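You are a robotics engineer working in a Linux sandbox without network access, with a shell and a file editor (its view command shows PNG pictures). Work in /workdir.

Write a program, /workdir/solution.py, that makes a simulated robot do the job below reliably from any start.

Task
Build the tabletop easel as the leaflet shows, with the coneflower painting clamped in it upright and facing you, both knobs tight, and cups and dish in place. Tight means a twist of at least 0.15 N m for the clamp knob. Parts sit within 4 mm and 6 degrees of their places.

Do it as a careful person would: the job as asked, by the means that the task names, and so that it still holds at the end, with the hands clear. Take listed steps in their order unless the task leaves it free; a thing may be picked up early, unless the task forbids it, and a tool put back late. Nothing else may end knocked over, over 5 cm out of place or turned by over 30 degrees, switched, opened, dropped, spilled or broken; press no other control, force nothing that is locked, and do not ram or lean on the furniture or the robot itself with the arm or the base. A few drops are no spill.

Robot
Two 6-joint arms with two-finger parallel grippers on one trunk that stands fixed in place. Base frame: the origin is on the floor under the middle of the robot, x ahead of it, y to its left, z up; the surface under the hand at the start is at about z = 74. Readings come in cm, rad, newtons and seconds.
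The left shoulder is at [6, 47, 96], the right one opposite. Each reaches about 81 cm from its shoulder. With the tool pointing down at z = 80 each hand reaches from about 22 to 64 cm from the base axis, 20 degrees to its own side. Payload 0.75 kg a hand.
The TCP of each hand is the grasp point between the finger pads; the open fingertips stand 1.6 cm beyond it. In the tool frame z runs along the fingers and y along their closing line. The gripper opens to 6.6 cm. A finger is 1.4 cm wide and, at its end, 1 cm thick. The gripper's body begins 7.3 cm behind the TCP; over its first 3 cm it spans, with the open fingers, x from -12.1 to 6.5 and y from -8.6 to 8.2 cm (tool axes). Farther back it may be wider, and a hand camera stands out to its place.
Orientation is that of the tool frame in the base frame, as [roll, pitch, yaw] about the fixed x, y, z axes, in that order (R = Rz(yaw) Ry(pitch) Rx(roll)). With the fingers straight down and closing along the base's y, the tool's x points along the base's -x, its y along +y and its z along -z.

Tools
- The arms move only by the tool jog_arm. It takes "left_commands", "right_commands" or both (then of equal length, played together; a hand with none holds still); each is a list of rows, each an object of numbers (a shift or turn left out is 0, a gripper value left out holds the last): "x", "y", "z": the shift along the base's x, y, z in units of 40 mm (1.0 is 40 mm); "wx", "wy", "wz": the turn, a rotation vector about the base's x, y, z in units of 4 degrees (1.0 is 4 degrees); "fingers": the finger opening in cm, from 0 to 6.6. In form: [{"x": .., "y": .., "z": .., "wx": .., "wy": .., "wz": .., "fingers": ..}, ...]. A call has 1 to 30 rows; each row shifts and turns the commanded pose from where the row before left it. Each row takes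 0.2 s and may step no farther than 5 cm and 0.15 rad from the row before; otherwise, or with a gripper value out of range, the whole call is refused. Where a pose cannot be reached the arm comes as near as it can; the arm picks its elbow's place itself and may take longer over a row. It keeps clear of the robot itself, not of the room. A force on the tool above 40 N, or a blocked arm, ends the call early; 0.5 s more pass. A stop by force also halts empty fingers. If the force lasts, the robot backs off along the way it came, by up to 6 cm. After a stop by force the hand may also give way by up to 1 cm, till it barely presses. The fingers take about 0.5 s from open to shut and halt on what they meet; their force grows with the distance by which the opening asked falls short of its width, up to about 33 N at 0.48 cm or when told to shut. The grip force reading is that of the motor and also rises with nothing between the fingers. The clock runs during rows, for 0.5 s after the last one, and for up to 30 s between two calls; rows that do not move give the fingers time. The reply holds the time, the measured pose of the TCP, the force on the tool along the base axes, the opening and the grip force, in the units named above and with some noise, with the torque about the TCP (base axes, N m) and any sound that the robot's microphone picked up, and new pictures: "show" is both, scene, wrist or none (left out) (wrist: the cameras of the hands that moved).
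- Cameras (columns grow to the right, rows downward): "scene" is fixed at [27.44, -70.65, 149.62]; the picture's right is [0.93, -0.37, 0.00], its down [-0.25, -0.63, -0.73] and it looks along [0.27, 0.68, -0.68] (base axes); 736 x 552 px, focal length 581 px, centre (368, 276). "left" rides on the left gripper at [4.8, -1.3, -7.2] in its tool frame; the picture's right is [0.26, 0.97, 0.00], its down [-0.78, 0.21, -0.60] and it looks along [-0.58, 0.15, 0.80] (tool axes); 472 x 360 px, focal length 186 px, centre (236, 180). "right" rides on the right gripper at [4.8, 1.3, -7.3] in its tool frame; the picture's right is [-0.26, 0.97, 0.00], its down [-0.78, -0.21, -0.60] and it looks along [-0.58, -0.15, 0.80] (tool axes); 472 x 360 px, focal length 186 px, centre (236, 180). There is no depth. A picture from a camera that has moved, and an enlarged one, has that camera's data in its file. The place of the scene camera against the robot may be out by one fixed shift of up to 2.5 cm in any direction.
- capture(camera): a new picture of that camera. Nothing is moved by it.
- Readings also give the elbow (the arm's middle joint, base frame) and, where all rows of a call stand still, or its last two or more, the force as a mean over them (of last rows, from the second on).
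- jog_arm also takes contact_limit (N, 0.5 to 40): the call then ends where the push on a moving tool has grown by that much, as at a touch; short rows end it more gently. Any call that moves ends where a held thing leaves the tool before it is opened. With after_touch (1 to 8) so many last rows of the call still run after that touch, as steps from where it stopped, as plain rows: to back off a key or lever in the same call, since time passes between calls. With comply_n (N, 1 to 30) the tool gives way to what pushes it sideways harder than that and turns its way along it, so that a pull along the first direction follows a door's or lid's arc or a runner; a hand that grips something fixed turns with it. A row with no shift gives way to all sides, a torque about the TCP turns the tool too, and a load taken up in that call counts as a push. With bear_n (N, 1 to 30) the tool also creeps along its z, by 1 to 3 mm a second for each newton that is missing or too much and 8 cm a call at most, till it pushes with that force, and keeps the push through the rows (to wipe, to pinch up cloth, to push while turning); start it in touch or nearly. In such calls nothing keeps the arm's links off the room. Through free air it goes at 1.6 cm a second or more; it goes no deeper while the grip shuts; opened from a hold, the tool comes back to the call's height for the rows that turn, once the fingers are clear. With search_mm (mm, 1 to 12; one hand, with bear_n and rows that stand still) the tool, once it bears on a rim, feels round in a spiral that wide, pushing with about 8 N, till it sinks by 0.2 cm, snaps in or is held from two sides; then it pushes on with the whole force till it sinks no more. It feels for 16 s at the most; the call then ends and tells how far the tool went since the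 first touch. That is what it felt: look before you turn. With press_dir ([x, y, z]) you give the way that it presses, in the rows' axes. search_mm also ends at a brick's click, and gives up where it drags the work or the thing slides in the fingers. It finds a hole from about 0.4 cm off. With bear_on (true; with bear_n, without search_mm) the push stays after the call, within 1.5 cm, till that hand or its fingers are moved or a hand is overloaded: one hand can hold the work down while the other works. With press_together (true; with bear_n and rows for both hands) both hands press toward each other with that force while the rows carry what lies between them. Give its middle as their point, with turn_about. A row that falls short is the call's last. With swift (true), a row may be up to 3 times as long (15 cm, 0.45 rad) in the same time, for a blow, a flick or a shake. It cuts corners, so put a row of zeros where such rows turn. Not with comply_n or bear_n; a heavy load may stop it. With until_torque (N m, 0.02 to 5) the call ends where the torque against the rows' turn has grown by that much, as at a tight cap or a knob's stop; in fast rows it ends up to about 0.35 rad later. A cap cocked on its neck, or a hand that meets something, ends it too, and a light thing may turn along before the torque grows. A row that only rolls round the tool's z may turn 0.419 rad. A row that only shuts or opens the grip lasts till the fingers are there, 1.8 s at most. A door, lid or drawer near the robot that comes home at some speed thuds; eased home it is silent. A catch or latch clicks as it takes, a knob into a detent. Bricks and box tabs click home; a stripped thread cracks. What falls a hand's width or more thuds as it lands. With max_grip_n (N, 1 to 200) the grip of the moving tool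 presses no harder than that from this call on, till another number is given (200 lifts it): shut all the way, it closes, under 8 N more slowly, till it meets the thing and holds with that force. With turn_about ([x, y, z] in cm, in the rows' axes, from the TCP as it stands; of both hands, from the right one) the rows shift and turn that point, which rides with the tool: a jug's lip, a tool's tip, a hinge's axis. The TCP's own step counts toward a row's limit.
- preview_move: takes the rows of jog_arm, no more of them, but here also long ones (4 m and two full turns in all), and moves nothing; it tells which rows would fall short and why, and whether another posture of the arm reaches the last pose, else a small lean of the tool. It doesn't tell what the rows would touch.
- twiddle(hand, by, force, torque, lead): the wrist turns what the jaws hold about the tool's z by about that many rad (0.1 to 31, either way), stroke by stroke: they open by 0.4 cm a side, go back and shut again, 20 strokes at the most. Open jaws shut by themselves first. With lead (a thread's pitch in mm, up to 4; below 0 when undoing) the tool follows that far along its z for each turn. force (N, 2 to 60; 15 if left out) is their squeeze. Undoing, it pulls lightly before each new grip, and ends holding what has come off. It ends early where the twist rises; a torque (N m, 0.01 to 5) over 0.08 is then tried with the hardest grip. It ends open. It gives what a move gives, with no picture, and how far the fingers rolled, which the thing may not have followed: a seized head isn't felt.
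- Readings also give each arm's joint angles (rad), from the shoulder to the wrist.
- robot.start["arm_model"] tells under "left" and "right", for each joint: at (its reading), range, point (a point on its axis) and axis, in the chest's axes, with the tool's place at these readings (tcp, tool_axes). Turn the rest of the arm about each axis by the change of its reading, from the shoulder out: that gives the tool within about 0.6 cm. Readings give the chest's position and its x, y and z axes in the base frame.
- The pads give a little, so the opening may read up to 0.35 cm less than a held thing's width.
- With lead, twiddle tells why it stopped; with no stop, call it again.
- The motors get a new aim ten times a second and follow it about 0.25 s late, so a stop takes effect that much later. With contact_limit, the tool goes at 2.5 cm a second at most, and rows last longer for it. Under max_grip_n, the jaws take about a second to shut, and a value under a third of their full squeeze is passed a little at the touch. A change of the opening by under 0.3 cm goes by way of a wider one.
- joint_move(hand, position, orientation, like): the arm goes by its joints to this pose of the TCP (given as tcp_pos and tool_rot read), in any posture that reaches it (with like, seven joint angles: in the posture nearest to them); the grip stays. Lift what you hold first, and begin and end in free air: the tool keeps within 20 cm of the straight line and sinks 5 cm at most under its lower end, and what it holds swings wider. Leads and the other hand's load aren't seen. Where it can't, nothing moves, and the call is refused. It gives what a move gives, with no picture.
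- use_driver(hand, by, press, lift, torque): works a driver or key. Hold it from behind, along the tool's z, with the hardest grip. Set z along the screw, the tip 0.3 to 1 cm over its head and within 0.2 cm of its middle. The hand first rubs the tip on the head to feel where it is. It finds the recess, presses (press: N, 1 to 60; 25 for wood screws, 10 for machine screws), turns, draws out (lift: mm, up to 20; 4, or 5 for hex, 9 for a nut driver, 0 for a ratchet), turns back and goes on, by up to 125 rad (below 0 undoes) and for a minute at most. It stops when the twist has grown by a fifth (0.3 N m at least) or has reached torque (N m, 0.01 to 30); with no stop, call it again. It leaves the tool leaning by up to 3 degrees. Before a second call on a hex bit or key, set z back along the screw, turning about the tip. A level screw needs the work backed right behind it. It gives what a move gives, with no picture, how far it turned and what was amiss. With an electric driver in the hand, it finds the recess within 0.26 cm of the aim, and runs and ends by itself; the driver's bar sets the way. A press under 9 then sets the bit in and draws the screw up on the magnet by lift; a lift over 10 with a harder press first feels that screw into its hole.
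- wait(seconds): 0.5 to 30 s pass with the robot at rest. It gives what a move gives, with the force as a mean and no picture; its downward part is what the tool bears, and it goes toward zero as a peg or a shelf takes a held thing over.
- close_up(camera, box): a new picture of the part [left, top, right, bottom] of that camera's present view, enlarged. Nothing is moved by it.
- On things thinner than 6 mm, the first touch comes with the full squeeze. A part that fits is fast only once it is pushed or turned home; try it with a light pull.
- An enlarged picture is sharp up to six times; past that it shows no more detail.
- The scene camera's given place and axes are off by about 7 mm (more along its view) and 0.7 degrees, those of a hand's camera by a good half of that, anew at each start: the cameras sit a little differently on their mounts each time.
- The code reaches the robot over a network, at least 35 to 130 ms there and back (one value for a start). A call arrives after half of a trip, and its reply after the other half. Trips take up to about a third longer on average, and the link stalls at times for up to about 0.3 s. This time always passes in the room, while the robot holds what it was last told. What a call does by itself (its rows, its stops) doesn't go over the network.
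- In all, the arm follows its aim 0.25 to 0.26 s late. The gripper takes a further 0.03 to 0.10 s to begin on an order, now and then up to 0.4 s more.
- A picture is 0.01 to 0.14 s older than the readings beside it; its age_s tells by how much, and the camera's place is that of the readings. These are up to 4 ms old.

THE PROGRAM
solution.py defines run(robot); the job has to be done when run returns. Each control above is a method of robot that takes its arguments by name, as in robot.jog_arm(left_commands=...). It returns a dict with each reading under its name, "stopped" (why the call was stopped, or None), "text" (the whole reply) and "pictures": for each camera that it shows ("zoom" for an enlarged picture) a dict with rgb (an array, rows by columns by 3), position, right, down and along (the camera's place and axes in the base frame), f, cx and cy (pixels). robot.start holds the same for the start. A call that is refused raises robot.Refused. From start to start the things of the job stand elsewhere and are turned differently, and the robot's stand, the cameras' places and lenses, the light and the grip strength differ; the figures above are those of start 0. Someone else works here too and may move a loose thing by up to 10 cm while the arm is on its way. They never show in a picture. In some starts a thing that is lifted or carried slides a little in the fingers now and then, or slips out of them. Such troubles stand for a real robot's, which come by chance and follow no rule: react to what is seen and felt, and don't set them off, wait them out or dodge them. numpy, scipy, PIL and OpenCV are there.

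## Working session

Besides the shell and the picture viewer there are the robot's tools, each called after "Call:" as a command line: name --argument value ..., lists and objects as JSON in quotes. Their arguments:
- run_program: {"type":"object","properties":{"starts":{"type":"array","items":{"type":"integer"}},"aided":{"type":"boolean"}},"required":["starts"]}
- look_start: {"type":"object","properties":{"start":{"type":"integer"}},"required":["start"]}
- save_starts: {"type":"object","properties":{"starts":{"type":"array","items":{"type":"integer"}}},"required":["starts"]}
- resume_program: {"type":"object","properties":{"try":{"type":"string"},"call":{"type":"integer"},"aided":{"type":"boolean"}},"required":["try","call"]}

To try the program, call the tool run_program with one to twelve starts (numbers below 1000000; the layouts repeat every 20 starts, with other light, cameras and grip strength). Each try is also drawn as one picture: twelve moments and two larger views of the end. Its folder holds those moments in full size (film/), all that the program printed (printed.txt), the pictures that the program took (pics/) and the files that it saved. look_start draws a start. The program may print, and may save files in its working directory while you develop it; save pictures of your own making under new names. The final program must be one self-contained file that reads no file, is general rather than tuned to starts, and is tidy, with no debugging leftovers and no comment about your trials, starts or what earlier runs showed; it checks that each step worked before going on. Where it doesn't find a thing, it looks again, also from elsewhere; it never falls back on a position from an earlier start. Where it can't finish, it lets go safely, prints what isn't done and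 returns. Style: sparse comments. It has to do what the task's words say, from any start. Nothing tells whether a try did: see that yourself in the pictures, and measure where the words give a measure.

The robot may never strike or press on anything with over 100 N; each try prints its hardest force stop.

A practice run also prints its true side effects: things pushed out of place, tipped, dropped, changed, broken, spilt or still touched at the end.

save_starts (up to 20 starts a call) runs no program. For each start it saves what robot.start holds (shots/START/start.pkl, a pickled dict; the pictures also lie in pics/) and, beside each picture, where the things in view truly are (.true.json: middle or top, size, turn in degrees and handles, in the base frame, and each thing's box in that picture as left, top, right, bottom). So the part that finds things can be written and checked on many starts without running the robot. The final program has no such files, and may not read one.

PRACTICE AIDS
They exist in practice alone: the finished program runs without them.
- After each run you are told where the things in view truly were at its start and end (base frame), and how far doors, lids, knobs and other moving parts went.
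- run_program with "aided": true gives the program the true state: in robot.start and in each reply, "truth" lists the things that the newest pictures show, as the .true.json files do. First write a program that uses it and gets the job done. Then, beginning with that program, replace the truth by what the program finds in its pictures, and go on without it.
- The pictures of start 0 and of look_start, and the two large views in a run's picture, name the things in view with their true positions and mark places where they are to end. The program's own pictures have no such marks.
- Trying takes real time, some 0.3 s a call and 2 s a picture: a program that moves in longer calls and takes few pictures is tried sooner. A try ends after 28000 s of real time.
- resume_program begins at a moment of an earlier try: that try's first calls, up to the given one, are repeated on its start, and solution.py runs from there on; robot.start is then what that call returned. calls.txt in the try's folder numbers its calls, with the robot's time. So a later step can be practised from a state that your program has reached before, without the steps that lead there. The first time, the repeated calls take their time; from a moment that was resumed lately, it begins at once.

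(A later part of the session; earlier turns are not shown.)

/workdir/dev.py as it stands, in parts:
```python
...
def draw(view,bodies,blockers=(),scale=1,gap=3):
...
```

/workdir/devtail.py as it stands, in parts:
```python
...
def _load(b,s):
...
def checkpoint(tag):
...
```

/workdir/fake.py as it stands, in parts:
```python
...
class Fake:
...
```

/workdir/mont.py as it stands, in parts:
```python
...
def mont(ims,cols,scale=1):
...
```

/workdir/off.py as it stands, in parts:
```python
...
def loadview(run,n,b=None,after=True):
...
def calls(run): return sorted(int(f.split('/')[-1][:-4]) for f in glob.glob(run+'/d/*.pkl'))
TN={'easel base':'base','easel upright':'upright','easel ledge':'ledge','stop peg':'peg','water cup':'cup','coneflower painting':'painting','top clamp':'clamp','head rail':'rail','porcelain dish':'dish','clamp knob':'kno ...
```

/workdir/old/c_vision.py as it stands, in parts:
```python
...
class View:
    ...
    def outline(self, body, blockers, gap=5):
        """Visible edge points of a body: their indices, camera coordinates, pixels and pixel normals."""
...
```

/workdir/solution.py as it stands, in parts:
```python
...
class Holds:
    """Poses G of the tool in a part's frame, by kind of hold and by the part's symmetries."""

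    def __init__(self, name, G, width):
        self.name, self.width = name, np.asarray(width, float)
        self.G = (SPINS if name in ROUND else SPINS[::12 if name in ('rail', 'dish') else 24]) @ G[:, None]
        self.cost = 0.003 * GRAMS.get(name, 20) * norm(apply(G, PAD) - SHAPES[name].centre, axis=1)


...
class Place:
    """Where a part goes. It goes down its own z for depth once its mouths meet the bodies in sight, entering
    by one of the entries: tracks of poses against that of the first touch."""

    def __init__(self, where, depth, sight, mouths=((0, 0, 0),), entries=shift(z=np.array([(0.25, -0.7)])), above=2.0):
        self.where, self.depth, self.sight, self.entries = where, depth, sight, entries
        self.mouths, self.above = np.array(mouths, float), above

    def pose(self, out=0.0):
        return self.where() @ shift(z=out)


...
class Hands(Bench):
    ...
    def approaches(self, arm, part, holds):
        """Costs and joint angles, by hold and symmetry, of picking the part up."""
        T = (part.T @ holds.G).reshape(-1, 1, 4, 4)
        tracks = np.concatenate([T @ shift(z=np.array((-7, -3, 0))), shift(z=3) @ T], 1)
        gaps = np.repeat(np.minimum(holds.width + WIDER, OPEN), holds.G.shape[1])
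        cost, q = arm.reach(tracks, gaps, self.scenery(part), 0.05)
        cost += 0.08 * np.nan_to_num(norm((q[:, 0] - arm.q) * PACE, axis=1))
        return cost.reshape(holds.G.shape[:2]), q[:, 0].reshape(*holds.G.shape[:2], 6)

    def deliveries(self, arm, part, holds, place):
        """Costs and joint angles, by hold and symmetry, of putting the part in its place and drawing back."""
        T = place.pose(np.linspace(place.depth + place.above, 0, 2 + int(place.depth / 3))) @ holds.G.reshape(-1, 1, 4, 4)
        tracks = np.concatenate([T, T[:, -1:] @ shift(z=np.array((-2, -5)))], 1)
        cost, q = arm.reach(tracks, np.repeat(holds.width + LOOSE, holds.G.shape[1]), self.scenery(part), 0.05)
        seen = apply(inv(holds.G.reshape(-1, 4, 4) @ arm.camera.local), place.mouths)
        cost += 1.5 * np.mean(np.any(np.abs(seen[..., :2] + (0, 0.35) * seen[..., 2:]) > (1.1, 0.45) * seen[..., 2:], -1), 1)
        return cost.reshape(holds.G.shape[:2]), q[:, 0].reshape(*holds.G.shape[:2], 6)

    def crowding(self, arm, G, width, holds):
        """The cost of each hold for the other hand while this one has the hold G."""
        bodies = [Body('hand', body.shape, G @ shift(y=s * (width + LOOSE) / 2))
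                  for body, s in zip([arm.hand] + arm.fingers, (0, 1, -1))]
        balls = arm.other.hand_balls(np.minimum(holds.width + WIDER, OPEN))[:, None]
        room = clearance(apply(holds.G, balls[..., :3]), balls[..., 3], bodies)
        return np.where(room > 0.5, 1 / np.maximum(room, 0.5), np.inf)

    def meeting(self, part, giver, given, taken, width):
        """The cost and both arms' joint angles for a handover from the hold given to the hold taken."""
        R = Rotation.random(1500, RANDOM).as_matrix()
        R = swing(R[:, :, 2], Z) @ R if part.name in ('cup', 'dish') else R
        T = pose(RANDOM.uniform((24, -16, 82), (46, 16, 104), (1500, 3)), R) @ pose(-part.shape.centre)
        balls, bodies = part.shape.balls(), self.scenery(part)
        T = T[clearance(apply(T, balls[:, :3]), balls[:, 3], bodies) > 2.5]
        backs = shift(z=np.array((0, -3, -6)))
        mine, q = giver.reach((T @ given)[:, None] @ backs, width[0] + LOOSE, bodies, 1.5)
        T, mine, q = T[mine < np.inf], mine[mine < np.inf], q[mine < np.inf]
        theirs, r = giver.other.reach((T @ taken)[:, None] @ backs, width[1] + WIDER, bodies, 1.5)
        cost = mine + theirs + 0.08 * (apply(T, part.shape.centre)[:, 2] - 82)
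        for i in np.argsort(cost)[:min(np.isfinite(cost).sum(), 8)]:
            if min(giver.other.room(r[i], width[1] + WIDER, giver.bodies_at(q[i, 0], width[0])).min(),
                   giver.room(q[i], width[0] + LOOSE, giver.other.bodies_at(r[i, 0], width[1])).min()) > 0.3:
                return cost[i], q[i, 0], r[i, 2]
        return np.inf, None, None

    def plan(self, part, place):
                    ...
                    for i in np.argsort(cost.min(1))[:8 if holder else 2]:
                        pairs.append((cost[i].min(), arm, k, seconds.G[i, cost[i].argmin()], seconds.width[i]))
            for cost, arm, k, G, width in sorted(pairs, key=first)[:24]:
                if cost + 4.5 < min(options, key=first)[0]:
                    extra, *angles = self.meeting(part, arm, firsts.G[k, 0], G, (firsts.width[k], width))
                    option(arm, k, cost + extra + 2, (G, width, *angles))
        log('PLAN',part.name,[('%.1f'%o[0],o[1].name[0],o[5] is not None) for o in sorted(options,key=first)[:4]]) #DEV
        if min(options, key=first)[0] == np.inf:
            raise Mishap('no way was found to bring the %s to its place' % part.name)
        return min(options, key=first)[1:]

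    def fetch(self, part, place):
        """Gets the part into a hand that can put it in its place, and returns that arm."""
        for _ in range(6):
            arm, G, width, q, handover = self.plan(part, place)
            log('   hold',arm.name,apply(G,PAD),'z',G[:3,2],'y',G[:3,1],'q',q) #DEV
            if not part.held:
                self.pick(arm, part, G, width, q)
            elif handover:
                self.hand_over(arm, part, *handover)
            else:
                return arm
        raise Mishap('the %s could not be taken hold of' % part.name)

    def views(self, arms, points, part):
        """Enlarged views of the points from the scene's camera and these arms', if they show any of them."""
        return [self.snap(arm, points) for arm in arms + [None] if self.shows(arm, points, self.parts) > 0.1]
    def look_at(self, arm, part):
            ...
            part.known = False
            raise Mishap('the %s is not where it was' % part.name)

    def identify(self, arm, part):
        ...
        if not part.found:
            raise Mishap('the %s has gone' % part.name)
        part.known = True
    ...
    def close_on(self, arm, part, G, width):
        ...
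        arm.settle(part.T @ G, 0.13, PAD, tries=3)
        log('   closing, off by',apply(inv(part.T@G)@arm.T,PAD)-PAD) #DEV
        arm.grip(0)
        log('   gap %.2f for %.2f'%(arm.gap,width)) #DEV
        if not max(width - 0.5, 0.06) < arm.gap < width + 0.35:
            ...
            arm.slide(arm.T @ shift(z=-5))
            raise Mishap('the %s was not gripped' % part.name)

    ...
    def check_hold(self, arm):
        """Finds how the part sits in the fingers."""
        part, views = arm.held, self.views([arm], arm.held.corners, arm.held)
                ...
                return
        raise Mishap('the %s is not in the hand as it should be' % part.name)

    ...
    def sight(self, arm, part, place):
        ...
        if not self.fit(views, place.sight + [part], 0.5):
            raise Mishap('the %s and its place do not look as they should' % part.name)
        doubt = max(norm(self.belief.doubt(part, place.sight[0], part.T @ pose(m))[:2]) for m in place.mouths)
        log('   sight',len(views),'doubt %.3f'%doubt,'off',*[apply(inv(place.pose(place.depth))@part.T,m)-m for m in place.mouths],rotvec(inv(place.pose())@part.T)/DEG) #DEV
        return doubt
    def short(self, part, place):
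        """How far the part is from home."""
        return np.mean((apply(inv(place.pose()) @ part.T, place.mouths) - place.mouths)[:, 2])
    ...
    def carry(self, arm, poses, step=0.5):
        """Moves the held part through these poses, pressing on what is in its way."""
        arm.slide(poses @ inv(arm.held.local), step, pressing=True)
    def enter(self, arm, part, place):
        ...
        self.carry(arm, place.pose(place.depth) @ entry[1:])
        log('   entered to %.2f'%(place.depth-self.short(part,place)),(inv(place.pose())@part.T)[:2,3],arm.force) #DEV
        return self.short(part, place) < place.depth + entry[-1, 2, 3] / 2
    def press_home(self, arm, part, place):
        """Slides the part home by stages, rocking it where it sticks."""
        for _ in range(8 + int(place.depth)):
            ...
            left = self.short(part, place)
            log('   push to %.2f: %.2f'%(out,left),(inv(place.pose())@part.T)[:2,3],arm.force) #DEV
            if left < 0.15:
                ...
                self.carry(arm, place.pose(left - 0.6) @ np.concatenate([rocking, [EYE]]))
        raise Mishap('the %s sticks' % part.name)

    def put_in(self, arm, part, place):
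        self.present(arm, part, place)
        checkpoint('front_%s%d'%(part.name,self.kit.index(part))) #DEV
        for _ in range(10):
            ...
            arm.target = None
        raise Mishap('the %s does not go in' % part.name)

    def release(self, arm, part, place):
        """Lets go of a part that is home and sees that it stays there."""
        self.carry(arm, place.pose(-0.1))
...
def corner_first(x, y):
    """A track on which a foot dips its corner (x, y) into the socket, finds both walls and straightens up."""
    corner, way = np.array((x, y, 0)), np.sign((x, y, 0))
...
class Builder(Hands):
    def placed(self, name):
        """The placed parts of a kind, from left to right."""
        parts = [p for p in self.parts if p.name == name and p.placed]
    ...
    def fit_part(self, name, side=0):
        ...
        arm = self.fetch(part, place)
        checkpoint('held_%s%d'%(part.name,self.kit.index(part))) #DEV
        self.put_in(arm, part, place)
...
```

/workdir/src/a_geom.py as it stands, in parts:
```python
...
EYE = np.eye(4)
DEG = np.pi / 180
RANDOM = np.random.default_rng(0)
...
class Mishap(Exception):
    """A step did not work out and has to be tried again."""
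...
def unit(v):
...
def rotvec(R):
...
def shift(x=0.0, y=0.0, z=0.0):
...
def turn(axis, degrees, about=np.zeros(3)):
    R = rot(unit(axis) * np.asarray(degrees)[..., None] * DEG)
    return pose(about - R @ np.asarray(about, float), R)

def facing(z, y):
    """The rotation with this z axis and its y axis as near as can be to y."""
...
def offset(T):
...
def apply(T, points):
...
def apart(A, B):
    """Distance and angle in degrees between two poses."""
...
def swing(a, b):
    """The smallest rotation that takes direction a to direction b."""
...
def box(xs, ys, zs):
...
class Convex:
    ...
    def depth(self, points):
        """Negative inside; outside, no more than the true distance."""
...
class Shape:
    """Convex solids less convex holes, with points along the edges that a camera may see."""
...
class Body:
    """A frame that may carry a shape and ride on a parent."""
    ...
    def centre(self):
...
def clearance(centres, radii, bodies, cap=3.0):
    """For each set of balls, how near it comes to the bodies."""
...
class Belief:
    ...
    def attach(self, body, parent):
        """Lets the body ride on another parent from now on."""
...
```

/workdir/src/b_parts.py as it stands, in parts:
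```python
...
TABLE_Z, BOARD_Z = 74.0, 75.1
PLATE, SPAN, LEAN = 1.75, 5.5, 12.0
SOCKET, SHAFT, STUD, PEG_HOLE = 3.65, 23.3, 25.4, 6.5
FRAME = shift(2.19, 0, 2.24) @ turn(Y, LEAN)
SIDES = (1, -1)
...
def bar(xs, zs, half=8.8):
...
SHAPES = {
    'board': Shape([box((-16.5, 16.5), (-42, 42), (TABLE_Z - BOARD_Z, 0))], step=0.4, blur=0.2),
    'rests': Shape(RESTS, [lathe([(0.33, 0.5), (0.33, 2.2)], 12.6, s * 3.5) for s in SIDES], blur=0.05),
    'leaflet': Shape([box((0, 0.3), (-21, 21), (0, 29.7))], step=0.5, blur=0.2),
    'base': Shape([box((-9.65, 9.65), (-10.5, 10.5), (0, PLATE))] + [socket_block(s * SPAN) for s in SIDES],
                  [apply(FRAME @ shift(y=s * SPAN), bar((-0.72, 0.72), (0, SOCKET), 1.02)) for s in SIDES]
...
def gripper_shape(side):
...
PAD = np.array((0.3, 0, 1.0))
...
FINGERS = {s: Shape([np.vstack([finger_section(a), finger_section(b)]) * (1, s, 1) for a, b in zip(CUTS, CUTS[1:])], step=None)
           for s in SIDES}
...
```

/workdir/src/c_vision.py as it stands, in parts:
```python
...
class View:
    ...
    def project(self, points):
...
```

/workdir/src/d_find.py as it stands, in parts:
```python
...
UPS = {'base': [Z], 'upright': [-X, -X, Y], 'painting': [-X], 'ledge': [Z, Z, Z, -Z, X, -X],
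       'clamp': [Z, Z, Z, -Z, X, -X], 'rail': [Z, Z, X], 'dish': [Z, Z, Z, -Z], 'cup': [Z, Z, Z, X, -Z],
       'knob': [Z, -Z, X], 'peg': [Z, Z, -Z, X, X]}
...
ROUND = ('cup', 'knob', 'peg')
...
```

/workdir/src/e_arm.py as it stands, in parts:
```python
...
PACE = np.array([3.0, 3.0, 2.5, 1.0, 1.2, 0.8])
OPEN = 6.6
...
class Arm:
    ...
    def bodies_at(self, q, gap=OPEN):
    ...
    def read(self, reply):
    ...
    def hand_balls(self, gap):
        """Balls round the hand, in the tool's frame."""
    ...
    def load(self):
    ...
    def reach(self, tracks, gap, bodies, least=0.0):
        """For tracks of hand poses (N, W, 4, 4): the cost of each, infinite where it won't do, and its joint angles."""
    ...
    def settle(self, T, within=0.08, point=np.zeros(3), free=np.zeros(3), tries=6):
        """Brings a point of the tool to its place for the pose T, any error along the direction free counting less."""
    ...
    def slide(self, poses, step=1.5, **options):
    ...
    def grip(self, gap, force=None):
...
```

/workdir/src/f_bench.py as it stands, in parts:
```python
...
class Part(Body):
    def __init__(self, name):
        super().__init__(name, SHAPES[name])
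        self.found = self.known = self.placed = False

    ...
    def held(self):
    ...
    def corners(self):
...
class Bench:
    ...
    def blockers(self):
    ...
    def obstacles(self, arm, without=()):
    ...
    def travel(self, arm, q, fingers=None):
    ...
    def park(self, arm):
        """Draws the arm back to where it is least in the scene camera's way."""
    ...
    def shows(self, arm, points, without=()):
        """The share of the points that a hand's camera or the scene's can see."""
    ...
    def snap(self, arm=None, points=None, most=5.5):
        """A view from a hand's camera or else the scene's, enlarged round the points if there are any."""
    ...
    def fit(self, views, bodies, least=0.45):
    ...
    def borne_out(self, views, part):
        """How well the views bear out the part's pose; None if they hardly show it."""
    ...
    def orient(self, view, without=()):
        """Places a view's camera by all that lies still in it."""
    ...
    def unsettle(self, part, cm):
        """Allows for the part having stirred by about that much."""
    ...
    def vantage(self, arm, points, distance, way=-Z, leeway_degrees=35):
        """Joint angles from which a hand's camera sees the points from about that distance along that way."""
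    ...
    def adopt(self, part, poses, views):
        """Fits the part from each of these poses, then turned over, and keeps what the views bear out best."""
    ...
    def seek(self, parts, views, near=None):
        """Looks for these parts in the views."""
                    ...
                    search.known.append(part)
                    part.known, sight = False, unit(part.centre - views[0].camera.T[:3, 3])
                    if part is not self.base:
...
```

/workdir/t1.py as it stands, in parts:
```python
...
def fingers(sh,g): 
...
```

```bash
cd /workdir && cat > src/g_handling.py <<'E'


# ---------------------------------------------------------------- ways to hold the parts

STEPS = (-6.5, -4, -2, 0, 2, 4, 6.5)
SPINS = turn(Z, np.arange(0, 360, 15))
# For each grip: the point between the pads, the line that they close along, and the width.
GRIPS = {
    'base': [(apply(FRAME, (0, s * SPAN, SOCKET - 2.4)), Y, 3.57) for s in SIDES],
    'upright': [((0, 0, z), axis, width) for z in range(6, 23, 3) for axis, width in ((Y, 1.98), (X, 1.38))],
    'peg': [((0, 0, 0.85), Y, 1.4), ((0, 0, -1.2), Y, 0.57)],
    'ledge': [((-1.05, y, 0.9), X, 5.1) for y in STEPS] + [((-1.75, y, 1.14), Z, 2.28) for y in STEPS],
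    'painting': [((0, s * 7.2, z), X, 0.4) for s in SIDES for z in (2.5, 5.5, 8.5)]
    + [((0, y, z), X, 0.4) for y in (-5, 0, 5) for z in (0.8, 10.2)],
    'clamp': [((-0.2, y, 0.85), X, 3.4) for y in STEPS] + [((0.3, y, 0.8), Z, 1.6) for y in STEPS],
    'rail': [((0, y, 0.72), X, 2.4) for y in STEPS] + [((0, y, 0.6), Z, 1.2) for y in STEPS[1:-1]],
    'knob': [((0, 0, 1.05), Y, 2.68), ((0.3, 0, 0.8), Z, 1.6)],
    'cup': [((0, 0, 2.5), Y, 4.2), ((0, 2.02, 2.9), Y, 0.15)],
    'dish': [((0, y, 1.3), X, 4.4) for y in (-2, 0, 2)] + [((0, 3.15, 1.4), Y, 0.3), ((2.05, 0, 1.4), X, 0.3)],
}
GRAMS = {'upright': 45, 'ledge': 95, 'painting': 40, 'clamp': 65, 'rail': 28}
WIDER, LOOSE, SHALLOW = 1.6, 0.8, 0.3
# A painting is scooped up: at each stage its tilt, the tool's slant against it, and the opening.
SCOOP = ((0, 42, 2.8), (9, 22, 1.5), (21, 0, 0.4))


class Holds:
    """Poses G of the tool in a part's frame, by kind of hold and by the part's symmetries."""

    def __init__(self, name, G, width, cost):
        self.name, self.width, self.cost = name, np.asarray(width, float), np.asarray(cost, float)
        self.G = (SPINS if name in ROUND else SPINS[::12 if name in ('rail', 'dish') else 24]) @ G[:, None]

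    def only(self, some):
        return Holds(self.name, self.G[some, 0], self.width[some], self.cost[some])

    def rate(self, arm, tracks, extra, bodies):
        """Arm.reach for a track from each pose, by hold and symmetry."""
        cost, q = arm.reach(tracks, np.repeat(np.minimum(self.width + extra, OPEN), self.G.shape[1]), bodies, 0.05)
        return cost.reshape(self.G.shape[:2]), q[:, 0].reshape(*self.G.shape[:2], 6)


@functools.cache
def all_holds(name):
    shape, rows = SHAPES[name], []
    points = shape.P[np.unique(shape.P // min(0.7, shape.radius / 6), axis=0, return_index=True)[1]]
    for point, axis, width in GRIPS[name]:
        turns = (turn(Y, np.arange(0, 360, 15))[:, None] @ SPINS[::12]).reshape(-1, 4, 4)
        poses = pose(point, facing(np.roll(axis, 1), axis)) @ turns @ pose(-PAD)
        local = apply(inv(poses), points)
        room = [solid.depth(local) - 0.7 for solid in gripper_shape(1).solids + gripper_shape(-1).solids]
        room += [solid.depth(local - (0, s * (width / 2 + 0.15), 0)) for s in SIDES for solid in FINGERS[s].solids]
        cost = 0.003 * GRAMS.get(name, 20) * norm(point - shape.centre) + (name == 'cup' and width < 1)
        rows += [(G @ shift(z=-back), width, cost + 3 * back) for G in poses[np.min(room, (0, 2)) > 0] for back in (0, SHALLOW)]
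    return Holds(name, *map(np.array, zip(*rows)))


def cheapest(cost, most):
    return np.argsort(cost)[:min(np.isfinite(cost).sum(), most)]


def scoop(T, G):
    """The tool's poses at each stage of scooping up a painting that lies at T with the holds G."""
    pad, up = apply(G, PAD), X * np.sign(T[2, 0])
    side = np.abs(pad[:, 1:2]) > 6.5
    out = np.where(side, Y, Z) * np.sign(pad - 5.5 * Z)
    near, hinge = pad * (1 - np.abs(out) - X) + out * np.where(side, 8, 5.5) + 5.5 * Z * ~side - 0.2 * up, np.cross(out, up)
    far = near - out * np.where(side, 16, 11)
    return np.stack([T @ pose(far) @ turn(hinge, tilt) @ pose(near - far) @ turn(hinge, slant)
                     @ pose(up * (gap / 2 - 0.2 - 0.25 * (tilt == 0)) - near) @ G for tilt, slant, gap in SCOOP], 1)


class Place:
    """Where a part goes. It goes down its own z for depth once its mouths meet the bodies in sight, entering
    by one of the entries: tracks of poses against that of the first touch."""

    def __init__(self, where, depth, sight, mouths=((0, 0, 0),), entries=shift(z=np.array([(0.25, -0.7)])), above=2.0):
        self.where, self.depth, self.sight, self.entries = where, depth, sight, entries
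        self.mouths, self.above = np.array(mouths, float), above

    def pose(self, out=0.0):
        return self.where() @ shift(z=out)

    def track(self):
        return self.pose(np.linspace(self.depth + self.above, 0, 2 + int(self.depth / 3)))


class Spot:
    """A pose in which a part can be set down."""

    def __init__(self, T):
        self.T, self.mouths = T, np.zeros((0, 3))

    def track(self):
        return shift(z=np.array((3, 0))) @ self.T


# ---------------------------------------------------------------- planning a part's way

class Planner(Bench):
    def holder(self, part):
        return next((arm for arm in self.arms if arm.held is part), None)

    def scenery(self, part):
        return self.fixed + [p for p in self.parts if p is not part and not p.held]

    def approaches(self, arm, part, holds, T=None, more=()):
        """Costs and joint angles, by hold and symmetry, of picking the part up."""
        T, G = part.T if T is None else T, holds.G.reshape(-1, 4, 4)
        scooped = part.name == 'painting' and abs(T[2, 0]) > 0.8
        poses = scoop(T, G) if scooped else (T @ G)[:, None]
        tracks = np.concatenate([poses[:, :1] @ shift(z=np.array((-7, -3))), poses, shift(z=3) @ poses[:, -1:]], 1)
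        cost, q = holds.rate(arm, tracks, SCOOP[0][2] - 0.4 if scooped else WIDER, self.scenery(part) + list(more))
        return cost + 0.08 * np.nan_to_num(norm((q - arm.q) * PACE, axis=-1)), q

    def deliveries(self, arm, part, holds, place):
        """Costs and joint angles, by hold and symmetry, of putting the part in its place and drawing back."""
        T = place.track() @ holds.G.reshape(-1, 1, 4, 4)
        cost, q = holds.rate(arm, np.concatenate([T, T[:, -1:] @ shift(z=np.array((-2, -5)))], 1), LOOSE, self.scenery(part))
        seen = apply(inv(holds.G @ arm.camera.local), place.mouths)
        unseen = np.any(np.abs(seen[..., :2] + (0, 0.35) * seen[..., 2:]) > (1.1, 0.45) * seen[..., 2:], -1)
        return cost + 1.5 * unseen.sum(-1) / max(len(place.mouths), 1) + holds.cost[:, None], q

    def crowding(self, arm, G, width, holds):
        """The cost of each hold for the other hand while this one has the hold G."""
        bodies = [Body('hand', body.shape, G @ shift(y=s * (width + LOOSE) / 2))
                  for body, s in zip([arm.hand] + arm.fingers, (0, 1, -1))]
        balls = arm.other.hand_balls(np.minimum(holds.width + WIDER, OPEN))[:, None]
        room = clearance(apply(holds.G, balls[..., :3]), balls[..., 3], bodies)
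        return np.where(room > 0.5, 1 / np.maximum(room, 0.5), np.inf)

    def meeting(self, part, giver, given, taken, width):
        """The cost and both arms' joint angles for a handover from the hold given to the hold taken."""
        R = Rotation.random(1500, RANDOM).as_matrix()
        T = pose(RANDOM.uniform((24, -16, 82), (46, 16, 104), (1500, 3)), R) @ pose(-part.shape.centre)
        balls, bodies = part.shape.balls(), self.scenery(part)
        T = T[clearance(apply(T, balls[:, :3]), balls[:, 3], bodies) > 2.5]
        backs = shift(z=np.array((0, -3, -6)))
        mine, q = giver.reach((T @ given)[:, None] @ backs, width[0] + LOOSE, bodies, 1.5)
        T, mine, q = T[mine < np.inf], mine[mine < np.inf], q[mine < np.inf]
        theirs, r = giver.other.reach((T @ taken)[:, None] @ backs, width[1] + WIDER, bodies, 1.5)
        cost = mine + theirs + 0.08 * (apply(T, part.shape.centre)[:, 2] - 82)
        for i in cheapest(cost, 8):
            if min(giver.other.room(r[i], width[1] + WIDER, giver.bodies_at(q[i, 0], width[0])).min(),
                   giver.room(q[i], width[0] + LOOSE, giver.other.bodies_at(r[i, 0], width[1])).min()) > 0.3:
                return cost[i], q[i, 0], r[i, 2]
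        return np.inf, None, None

    def handovers(self, part, firsts, starts, ends, twice):
        """Options that go on with a handover: their cost, the first arm, its hold, and what it does next."""
        holds, pairs, options = all_holds(part.name), [], []
        for arm, start in starts.items():
            onward = ends[arm.other]
            for k in cheapest(ends[arm], 6 * twice):
                back = self.crowding(arm, holds.G[k, 0], holds.width[k], holds).min(1)
                onward = np.minimum(onward, ends[arm][k] + back + holds.cost + 8)
            some = cheapest(onward, 120)
            seconds = holds.only(some)
            for k in cheapest(start + firsts.cost, 24 * (len(some) > 0)):
                cost = (start[k] + firsts.cost[k] + onward[some, None]
                        + self.crowding(arm, firsts.G[k, 0], firsts.width[k], seconds))
                pairs += [(cost[i].min(), arm, k, seconds.G[i, cost[i].argmin()], seconds.width[i])
                          for i in cheapest(cost.min(1), 12 if part.held else 2)]
        for cost, arm, k, G, width in sorted(pairs, key=first)[:24]:
            if cost + 5 < min(options, key=first, default=[np.inf])[0]:
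                extra, *angles = self.meeting(part, arm, firsts.G[k, 0], G, (firsts.width[k], width))
                options.append((cost + extra + 2, arm, k, (G, width, *angles)))
        return options

    def spots(self, part):
        """Poses in which the part could lie free of all else, on either side of the easel."""
        grid, radius = box(np.arange(-18, 14, 1.5), np.arange(-54, 54.1, 1.5), (0,)), part.shape.radius
        inside = np.min((16.5, 42) - np.abs(grid[:, :2]), 1)
        grid[:, 2] = (TABLE_Z - BOARD_Z) * (inside < 0)
        grid = apply(self.board.T, grid[(np.abs(inside) > min(radius + 0.5, 5)) & (grid[:, 0] - radius > -19)])
        others = [b for b in self.scenery(part) + [self.outline] if b.name not in ('board', 'room')]
        room = clearance(grid[:, None] + Z, radius, others, 5)
        cost = norm(np.abs(grid[:, :2]) - (40, 22), axis=1) / 8 + np.where(room > 0.5, 6 / (np.abs(room) + 0.1), np.inf)
        ups = np.unique(UPS[part.name], axis=0)
        if not part.held:
            ups = ups[[np.argmax(ups @ part.T[2, :3])]]
        for side in SIDES:
            for point in grid[cheapest(np.where(grid[:, 1] * side > 0, cost, np.inf), 1)]:
                for up in ups:
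                    for R in (SPINS[::24 if part.name in ROUND and up[2] else 3] @ pose(R=swing(up, Z)))[:, :3, :3]:
                        lowest = (part.shape.corners @ R.T)[:, 2].min()
                        yield Spot(pose(point - (R @ part.shape.centre) * (1, 1, 0) - lowest * Z, R))

    def stagings(self, part, firsts, starts, ends):
        """Options that go on by setting the part down where it can be taken better."""
        holds, options = all_holds(part.name), []
        for spot in self.spots(part):
            puts = []
            for arm, start in starts.items():
                some = cheapest(start + firsts.cost, 40)
                cost = start[some] + self.deliveries(arm, part, firsts.only(some), spot)[0].min(1)
                puts += [(cost[i], arm, some[i]) for i in cheapest(cost, 1)]
            if puts:
                onward = 30 - 5 * (spot.T[2, :3] @ UPS[part.name][0])
                for arm, end in ends.items():
                    some = cheapest(end, 30)
                    again = self.approaches(arm, part, holds.only(some), spot.T, [self.outline])[0].min(1)
                    onward = np.min(np.r_[onward, again + end[some]])
                cost, arm, k = min(puts, key=first)
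                options.append((cost + onward + 4, arm, k, spot))
        return options

    def plan(self, part, place, aside=False):
        """The cheapest way to go on: the first arm, its hold and joint angles, and a handover, a spot or None."""
        holds, holder = all_holds(part.name), self.holder(part)
        firsts = Holds(part.name, inv(part.local)[None], [holder.width], [0]) if holder else holds
        picks = {holder: (np.zeros((1, 1)), holder.q[None, None])} if holder else {
            arm: self.approaches(arm, part, holds) for arm in self.arms}
        starts = {arm: cost.min(1) for arm, (cost, _) in picks.items()}
        ends = {arm: self.deliveries(arm, part, firsts, place)[0].min(1) for arm in starts}
        options = [(np.inf if aside else np.min(starts[arm] + ends[arm]), arm, np.argmin(starts[arm] + ends[arm]), None)
                   for arm in starts]
        if min(options, key=first)[0] > 9 and part is not self.base:
            ends = {arm: self.deliveries(arm, part, holds, place)[0].min(1) for arm in self.arms} if holder else ends
            if part.name in GRAMS and not aside:
                options += self.handovers(part, firsts, starts, ends, False)
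            if min(options, key=first)[0] > 16 and (part.name != 'painting' or aside):
                options += self.stagings(part, firsts, starts, ends)
            if min(options, key=first)[0] > 25 and not aside:
                options += self.handovers(part, firsts, starts, ends, True)
        log('PLAN',part.name,[('%.1f'%o[0],o[1].name[0],type(o[3]).__name__) for o in sorted(options,key=first)[:3]]) #DEV
        cost, arm, k, then = min(options, key=first)
        if cost == np.inf:
            raise Mishap('no way was found to bring the %s to its place' % part.name)
        j = picks[arm][0][k].argmin()
        return arm, firsts.G[k, j], firsts.width[k], picks[arm][1][k, j], then


# ---------------------------------------------------------------- picking, handing over and putting in

class Hands(Planner):
    def fetch(self, part, place, aside=False):
        """Gets the part into a hand that can put it in its place and returns that arm; or just sets it aside."""
        for _ in range(9):
            arm, G, width, q, then = self.plan(part, place, aside)
            log('   hold',arm.name,apply(G,PAD),'z',G[:3,2],'y',G[:3,1],'q',q) #DEV
            if not part.held:
                self.pick(arm, part, G, width, q)
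            elif then is None:
                return arm
            elif isinstance(then, Spot):
                self.set_down(arm, part, then)
                if aside:
                    return None
            else:
                self.hand_over(arm, part, *then)
        raise Mishap('the %s could not be taken hold of' % part.name)

    def views(self, arms, points):
        """Enlarged views of the points from the scene's camera and these arms', if they show any of them."""
        return [self.snap(arm, points) for arm in arms + [None] if self.shows(arm, points, self.parts) > 0.1]

    def look_at(self, arms, part):
        """Sharpens the pose of a part that a hand is near."""
        views = self.views(arms, part.corners)
        self.unsettle(part, 0.1)
        if not self.fit(views, [part], 0.55):
            raise Mishap('the %s is not where it was' % part.name)

    def identify(self, arm, part):
        """Makes sure from close by how the part lies, or finds where it has gone. True if it is as was thought."""
        wide, T = self.snap(arm), part.T
        self.orient(wide, [part])
        views = self.views([arm], part.corners + RANDOM.normal(size=part.corners.shape) * 0.4)
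        part.found = False
        if not (self.adopt(part, [(T, 1)], views) and self.borne_out(views, part) > 0.7):
            part.found = False
            self.seek([part], views + [wide], apply(T, part.shape.centre))
        if not part.found:
            raise Mishap('the %s has gone' % part.name)
        return norm(part.centre - apply(T, part.shape.centre)) < 0.6 and apart(T, part.T)[1] < 10

    def close_on(self, arm, part, G, width):
        scooped = part.name == 'painting' and abs(part.T[2, 0]) > 0.8 and not part.held

        def stages():
            return scoop(part.T, G[None])[0] if scooped else [part.T @ G]

        arm.slide(stages()[0] @ shift(z=-2.6), 2)
        self.look_at([arm], part)
        arm.settle(stages()[0] @ shift(z=-2.2), 0.2, PAD, arm.T[:3, 2])
        arm.slide(stages()[0], 1)
        arm.settle(stages()[0], 0.13, PAD, tries=3)
        log('   closing, off by',apply(inv(stages()[0])@arm.T,PAD)-PAD) #DEV
        for T, (_, _, gap) in zip(stages()[1:], SCOOP[1:]):
            arm.slide(shift(z=0.5) @ arm.T if gap > 1 else arm.T, 1)
            arm.slide(T, 1, fingers=gap + 0.3)
        arm.grip(0)
        log('   gap %.2f for %.2f'%(arm.gap,width)) #DEV
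        if not max(width - 0.5, 0.06) < arm.gap < width + 0.35:
            arm.grip(width + WIDER)
            arm.slide(arm.T @ shift(z=-5))
            raise Mishap('the %s was not gripped' % part.name)
        self.belief.attach(part, arm.hand)
        expected = part.local @ G
        centred = shift(y=-apply(expected, PAD)[1]) @ pose(PAD, swing(expected[:3, 1], Y)) @ pose(-PAD) @ part.local
        arm.held, arm.width, arm.other.held, part.local = part, width, None, inv(G) if scooped else centred
        self.unsettle(part, 0.5 if scooped else 0.15)

    def let_go(self, arm, parent=None, back=5):
        if arm.held:
            self.belief.attach(arm.held, parent)
        arm.held = arm.target = None
        arm.grip(arm.width + LOOSE)
        arm.slide(arm.T @ shift(z=-back))

    def pick(self, arm, part, G, width, q):
        self.park(arm.other)
        self.travel(arm, q, SCOOP[0][2] if part.name == 'painting' else width + WIDER)
        if self.identify(arm, part):
            self.close_on(arm, part, G, width)
            arm.slide(shift(z=3) @ arm.T, 1)
            self.check_hold(arm)

    def check_hold(self, arm):
        """Finds how the part sits in the fingers."""
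        part, views = arm.held, self.views([arm], arm.held.corners)
        for cm in (0.1, 0.6, 1.2):
            self.unsettle(part, cm)
            if self.fit(views, [part], 0.6):
                return
        raise Mishap('the %s is not in the hand as it should be' % part.name)

    def hand_over(self, giver, part, G, width, q, r):
        taker = giver.other
        log('   to',apply(G,PAD),'z',G[:3,2],'y',G[:3,1]) #DEV
        self.park(taker)
        self.travel(giver, q)
        self.check_hold(giver)
        self.travel(taker, r, width + WIDER)
        self.look_at([taker], part)
        self.close_on(taker, part, G, width)
        self.let_go(giver, back=6)
        self.park(giver)
        self.check_hold(taker)

    def carry(self, arm, poses, step=0.5):
        """Moves the held part through these poses, pressing on what is in its way."""
        arm.slide(poses @ inv(arm.held.local), step, pressing=True)

    def bring(self, arm, part, place):
        """Brings the part to the beginning of its way in."""
        holds = Holds(part.name, inv(part.local)[None], [arm.width], [0])
        cost, q = self.deliveries(arm, part, holds, place)
        part.local = inv(holds.G[0, cost.argmin()])
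        self.unsettle(part, 0.05)
        self.travel(arm, q[0, cost.argmin()])
        self.check_hold(arm)

    def set_down(self, arm, part, spot):
        self.bring(arm, part, spot)
        arm.settle(shift(z=0.6) @ spot.T @ inv(part.local), 0.25)
        self.carry(arm, shift(z=-0.3) @ spot.T)
        self.let_go(arm)
        self.unsettle(part, 0.3)
        self.look_at([arm], part)

    def sight(self, part, place):
        """Measures how the held part lies against its place."""
        views = []
        for mouth in place.mouths:
            ends = np.array([apply(part.T, mouth), apply(place.pose(place.depth), mouth)])
            views += self.views(self.arms, (ends[:, None] + box(*[(-1.4, 1.4)] * 3)).reshape(-1, 3))
        self.unsettle(part, 0.03)
        for body in place.sight:
            self.unsettle(body, 0.02)
        if not self.fit(views, place.sight + [part], 0.5):
            raise Mishap('the %s and its place do not look as they should' % part.name)
        doubt = max(norm(self.belief.doubt(part, place.sight[0], part.T @ pose(m))[:2]) for m in place.mouths) #DEV
        log('   sight',len(views),'doubt %.3f'%doubt,'off',*[apply(inv(place.pose(place.depth))@part.T,m)-m for m in place.mouths],rotvec(inv(place.pose())@part.T)/DEG) #DEV

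    def short(self, part, place):
        """How far the part is from home."""
        return np.mean((apply(inv(place.pose()) @ part.T, place.mouths) - place.mouths)[:, 2])

    def watch(self, arm, place):
        """Brings the arm's camera to where it sees a part meet its place."""
        points = apply(place.pose(place.depth), (place.mouths[:, None] + box((-1.5, 1.5), (-1.5, 1.5), (0.3,))).reshape(-1, 3))
        way = unit(points.mean(0) - arm.shoulder.T[:3, 3] + (0, 0, -10))
        self.travel(arm, self.vantage(arm, points, 19 + np.ptp(place.mouths[:, 1]) / 2, way, 50), OPEN)

    def enter(self, arm, part, place):
        tracks = place.pose(place.depth) @ place.entries @ inv(part.local)
        cost = arm.reach(tracks, arm.width, self.obstacles(arm), -0.1)[0] * RANDOM.uniform(1, 1.3, len(tracks))
        entry = place.entries[cost.argmin()]
        for lift, within in ((0.3, 0.15), (0, 0.07)):
            T = place.pose(place.depth + lift) @ entry[0] @ inv(part.local)
            arm.settle(T, within, apply(part.local, place.mouths.mean(0)), part.T[:3, 2] * (lift > 0))
            self.sight(part, place)
        self.carry(arm, place.pose(place.depth) @ entry[1:])
        log('   entered to %.2f'%(place.depth-self.short(part,place)),(inv(place.pose())@part.T)[:2,3],arm.force) #DEV
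        return self.short(part, place) < place.depth + entry[-1, 2, 3] / 2

    def press_home(self, arm, part, place):
        """Slides the part home by stages, rocking it where it sticks."""
        for _ in range(8 + int(place.depth)):
            short = self.short(part, place)
            out = max(short - (1.3 if short > place.depth - 1.5 else 3), -0.5)
            self.carry(arm, place.pose(out), 0.5 if out < 1 else 1)
            left = self.short(part, place)
            log('   push to %.2f: %.2f'%(out,left),(inv(place.pose())@part.T)[:2,3],arm.force) #DEV
            if left < 0.15:
                return
            if left > max(out, 0) + 0.7 or short - left < 0.1:
                self.carry(arm, place.pose(left))
                self.check_hold(arm)
                self.sight(part, place)
                left = self.short(part, place)
                if left < 0.15:
                    return
                rocking = turn(np.array((X, Y, -X, -Y)), 2, place.mouths.mean(0))
                self.carry(arm, place.pose(left - 0.6) @ np.concatenate([rocking, [EYE]]))
        raise Mishap('the %s sticks' % part.name)

    def put_in(self, arm, part, place):
        self.bring(arm, part, place)
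        self.watch(arm.other, place)
        self.sight(part, place)
        checkpoint('front_%s%d'%(part.name,self.kit.index(part))) #DEV
        for _ in range(10):
            if self.enter(arm, part, place):
                return self.press_home(arm, part, place)
            self.carry(arm, place.pose(place.depth + 0.7))
            arm.target = None
        raise Mishap('the %s does not go in' % part.name)

    def release(self, arm, part, place):
        """Lets go of a part that is home and sees that it stays there."""
        self.carry(arm, place.pose(-0.1))
        self.let_go(arm, self.base)
        self.unsettle(part, 0.15)
        self.fit(self.views(self.arms, part.corners), place.sight + [part], 0.5)
        log('   REST',part.name,offset(inv(place.pose())@part.T)*(1,1,1,57,57,57)) #DEV
        part.placed = True
E
cat > src/h_build.py <<'E'


# ---------------------------------------------------------------- the easel

def corner_first(x, y):
    """A track on which a foot dips its corner (x, y) into the socket, finds both walls and straightens up."""
    corner, way = np.array((x, y, 0)), np.sign((x, y, 0))
    steps = ((-0.2, 0.2, 20), (-0.2, -0.3, 20), (0.15, -0.4, 20), (0.2, -0.45, 13), (0.2, -0.5, 6), (0.15, -0.6, 1), (0, -1.2, 0))
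    return [pose(across * way + down * Z) @ turn(np.cross(Z, way), lean, corner) for across, down, lean in steps]


CORNERS_FIRST = np.array([corner_first(0.69 * a, 0.99 * b) for a in SIDES for b in SIDES])
LEDGE_Z, RAIL_TOP = PEG_HOLE + 0.7, SHAFT + 1.2
HEIGHTS = {'ledge': LEDGE_Z, 'clamp': LEDGE_Z + 12.6, 'rail': SHAFT}
ORDER = (('upright', 1), ('upright', -1), ('peg', 1), ('peg', -1), ('ledge', 0), ('painting', 0), ('clamp', 0), ('rail', 0),
         ('knob', 1), ('knob', -1), ('dish', 0), ('cup', 1), ('cup', -1))
EASEL = Shape([box((-9.7, 9.7), (-10.5, 10.5), (0, 6)), apply(FRAME, bar((-2, 1.6), (0, RAIL_TOP + 1.6))),
               apply(FRAME, bar((-3.7, 0), (6, 9.5)))], step=None)


class Builder(Hands):
    def __init__(self, robot):
        super().__init__(robot)
        self.outline = Body('easel', EASEL, parent=self.base)

    def placed(self, name):
        """The placed parts of a kind, from left to right."""
        parts = [p for p in self.parts if p.name == name and p.placed]
        return sorted(parts, key=lambda p: -apply(inv(self.base.T), p.centre)[1])

    def post(self, side):
        """The frame of an upright, or of where it is to stand."""
        posts = self.placed('upright')
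        return posts[side < 0].T if len(posts) == 2 else self.outline.T @ FRAME @ shift(y=side * SPAN)

    def easel(self):
        left, right = self.post(1), self.post(-1)
        return pose((left + right)[:3, 3] / 2, facing((left + right)[:3, 2], apply(left, Z * SHAFT) - apply(right, Z * SHAFT)))

    def place(self, name, side):
        base, posts, slots = self.base, self.placed('upright'), [(0, s * SPAN, 0) for s in SIDES]
        if name == 'upright':
            return Place(lambda: self.outline.T @ FRAME @ shift(y=side * SPAN), SOCKET, [base], entries=CORNERS_FIRST)
        if name == 'peg':
            return Place(lambda: self.post(side) @ shift(-0.69, 0, PEG_HOLE) @ turn(Y, -90), 2, posts + [base], [(0, 0, -2)])
        if name in HEIGHTS:
            top, above = (STUD, 1.5) if name == 'rail' else (SHAFT, 3.3)
            return Place(lambda: self.easel() @ shift(z=HEIGHTS[name]), top - HEIGHTS[name], posts, slots, above=above)
        if name == 'painting':
            return Place(lambda: self.easel() @ shift(-1.07, 0, LEDGE_Z + 1.6) @ turn(Y, -5), 0.68,
                         self.placed('ledge') + posts, slots, above=1.5)
        if name == 'knob':
            return Place(lambda: self.post(side) @ shift(z=RAIL_TOP), STUD - RAIL_TOP, posts + self.placed('rail'))
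        return Place(lambda: self.outline.T @ shift(-6.365, 7.21 * side, PLATE - 0.7), 0.7, [base])

    def choose(self, name, side):
        return min((p for p in self.parts if p.name == name and not p.placed), key=lambda p: -99 * p.held - side * p.centre[1])

    def make_room(self):
        """Sets aside the parts that the easel would stand on or put out of reach."""
        for name, side in ORDER[2:]:
            for part in [p for p in self.parts if p.name == name and not p.placed]:
                balls, holds = part.shape.balls(), all_holds(name)
                best = [min(self.approaches(arm, part, holds, more=more)[0].min() for arm in self.arms) for more in ([], [self.outline])]
                if best[1] > best[0] + 2 or clearance(apply(part.T, balls[:, :3]), balls[:, 3], [self.outline]) < 0:
                    log('ASIDE',name,best) #DEV
                    self.fetch(part, self.place(name, side), aside=True)

    def fit_part(self, name, side=0):
        place, part = self.place(name, side), self.choose(name, side)
        log('STEP',name,side) #DEV
        arm = self.fetch(part, place)
        checkpoint('held_%s%d'%(part.name,self.kit.index(part))) #DEV
        self.put_in(arm, part, place)
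        self.release(arm, part, place)
        checkpoint('in_%s%d'%(part.name,self.kit.index(part))) #DEV
E
python - <<'E'
p='/workdir/src/a_geom.py'; s=open(p).read()
s=s.replace("return pose(about - R @ np.asarray(about, float), R)","return pose(about - R @ np.asarray(about, float), R)")
open(p,'w').write(s)
p='/workdir/src/f_bench.py'; s=open(p).read()
s=s.replace("self.found = self.known = self.placed = False","self.found = self.placed = False").replace("part.known, sight = False, unit(","sight = unit(")
open(p,'w').write(s)
E
cat > t20.py <<'E'
exec(open("off.py").read())
def ck(run,tag='seen',cls=None):
    s=pickle.load(open(f'runs/{run}/ck_{tag}.pkl','rb')); b=(cls or Builder)(Fake(int(run.split('start')[1])%20)); _load(b,s); return b
_log=log
def log(*a): pass
def why(b,p,pl):
    h=all_holds(p.name)
    return ' '.join('%s pick %d goal %d'%(a.name,np.isfinite(b.approaches(a,p,h)[0].min(1)).sum(),np.isfinite(b.deliveries(a,p,h,pl)[0].min(1)).sum()) for a in b.arms)
def virtual(b):
    def pick(arm,p,G,w,q): arm.held=p; arm.width=w; p.parent=arm.hand; p.local=inv(G); print(arm.name[0],end='')
    def down(arm,p,s): arm.held=None; p.parent=None; p.local=s.T; print('_',end='')
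    def over(arm,p,G,w,*a): arm.held=None; print('>',end=''); pick(arm.other,p,G,w,0)
    b.pick,b.set_down,b.hand_over=pick,down,over
if __name__=='__main__':
 for run in sys.argv[1:]:
  b=ck(run); b.base.local=b.board.T@shift(-5.65,0,.1); t=time.time(); print('==',run,b.base.T[:3,3]); virtual(b)
  try: b.make_room()
  except Mishap as e: print(e)
  for name,side in ORDER:
    p=b.choose(name,side); pl=b.place(name,side); print(' ',name[:3],end=':')
    try: b.fetch(p,pl)
    except Mishap as e: print('\n  FAIL',name,side,p.centre.round(1),'up',p.T[2,:3].round(2),why(b,p,pl))
    p.parent=None; p.local=pl.pose(); p.placed=True; b.arms[0].held=b.arms[1].held=None
  print(' %.0fs'%(time.time()-t))
E
(python t20.py 012_start{0,2,3,11} > v/o1.txt 2>&1 &) ; python t20.py 012_start{13,16,18} 2>&1 | tail -30; sleep 25; cat v/o1.txt
```

```text
== 012_start13 [46.25 -4.6  75.2 ]
  upr:l  upr:l>r  peg:l  peg:r  led:r>l  pai:l  cla:r  rai:
  FAIL rail 0 [ 56.  -28.2  75.8] up [ 0.24 -0.01  0.97] left pick 0 goal 120 right pick 0 goal 222
  kno:l_l  kno:l>r  dis:r  cup:l  cup:l 54s
== 012_start16 [37.15 -3.9  75.2 ]
r_r_  upr:l  upr:l  peg:l  peg:l  led:r>l  pai:l  cla:r  rai:r  kno:r  kno:r  dis:r  cup:l  cup:l 39s
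== 012_start18 [40.65  8.7  75.2 ]
l_  upr:l  upr:l  peg:l  peg:r  led:r>l  pai:
  FAIL painting 0 [51.  54.7 75.1] up [-1.   -0.08  0.01] left pick 0 goal 57 right pick 0 goal 54
  cla:r>l  rai:r>l  kno:l  kno:r  dis:r>l>r  cup:l  cup:l 36s
```

```bash
cd /workdir && sleep 45; cat v/o1.txt
cat > t22.py <<'E'
exec(open("t20.py").read().split("if __name__")[0])
b=ck('012_start13'); p=b.kit[6]
for o in b.parts:
    bl=p.shape.balls(); c=clearance(apply(p.T,bl[:,:3]),bl[:,3],[o])
    if c<3 and o is not p: print(o.name,c,o.centre)
print(p.T, p.corners[:,2].min(),p.corners[:,2].max())
ims=[]
for run,k in (('runs/012_start13',6),('runs/012_start18',3)):
  b0=ck(run[5:]); best=[]
  for n in calls(run):
    b,v=loadview(run,n); uv=v.project(b0.kit[k].centre); 
    if v.within(uv,40): best.append((v.f/norm(b0.kit[k].centre-v.camera.T[:3,3]),n))
  b,v=loadview(run,max(best)[1]); ims.append(draw(v,b.parts,b.blockers()))
cv2.imwrite('v/a.png',mont(ims,2))
E
python t22.py
```

```text
== 012_start0 [45.55 -6.   75.2 ]
r_  upr:l  upr:l>r  peg:
  FAIL peg 1 [ 67.2 -11.6  75.8] up [0.98 0.17 0.06] left pick 0 goal 42 right pick 0 goal 32
  peg:r  led:r>l  pai:l  cla:r  rai:
  FAIL rail 0 [ 74.8 -31.9  74.6] up [0.14 0.   0.99] left pick 0 goal 132 right pick 0 goal 218
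  kno:r  kno:r  dis:r  cup:l  cup:l_l 68s
== 012_start2 [44.15 -7.4  75.2 ]
  upr:l  upr:l>r  peg:l  peg:l  led:r>l  pai:l  cla:r  rai:r>l  kno:l  kno:r  dis:r  cup:l  cup:l 25s
== 012_start3 [37.85 -0.4  75.2 ]
  upr:l  upr:l  peg:l  peg:l  led:r>l  pai:l  cla:r  rai:r  kno:l  kno:r  dis:
  FAIL dish 0 [63.6 -4.2 75.3] up [-0.1   0.05  0.99] left pick 0 goal 6 right pick 0 goal 6
  cup:l  cup:l 30s
== 012_start11 [39.95 -1.1  75.2 ]
l_l_r_  upr:l  upr:l  peg:l  peg:r  led:r>l  pai:l  cla:r  rai:r  kno:l  kno:l>r  dis:r  cup:l  cup:l 74s
[[  0.97   0.    -0.24  56.17]
 [ -0.     1.     0.01 -28.16]
 [  0.24  -0.01   0.97  75.18]
 [  0.     0.     0.     1.  ]] 74.82669013573205 76.69402230307915
```

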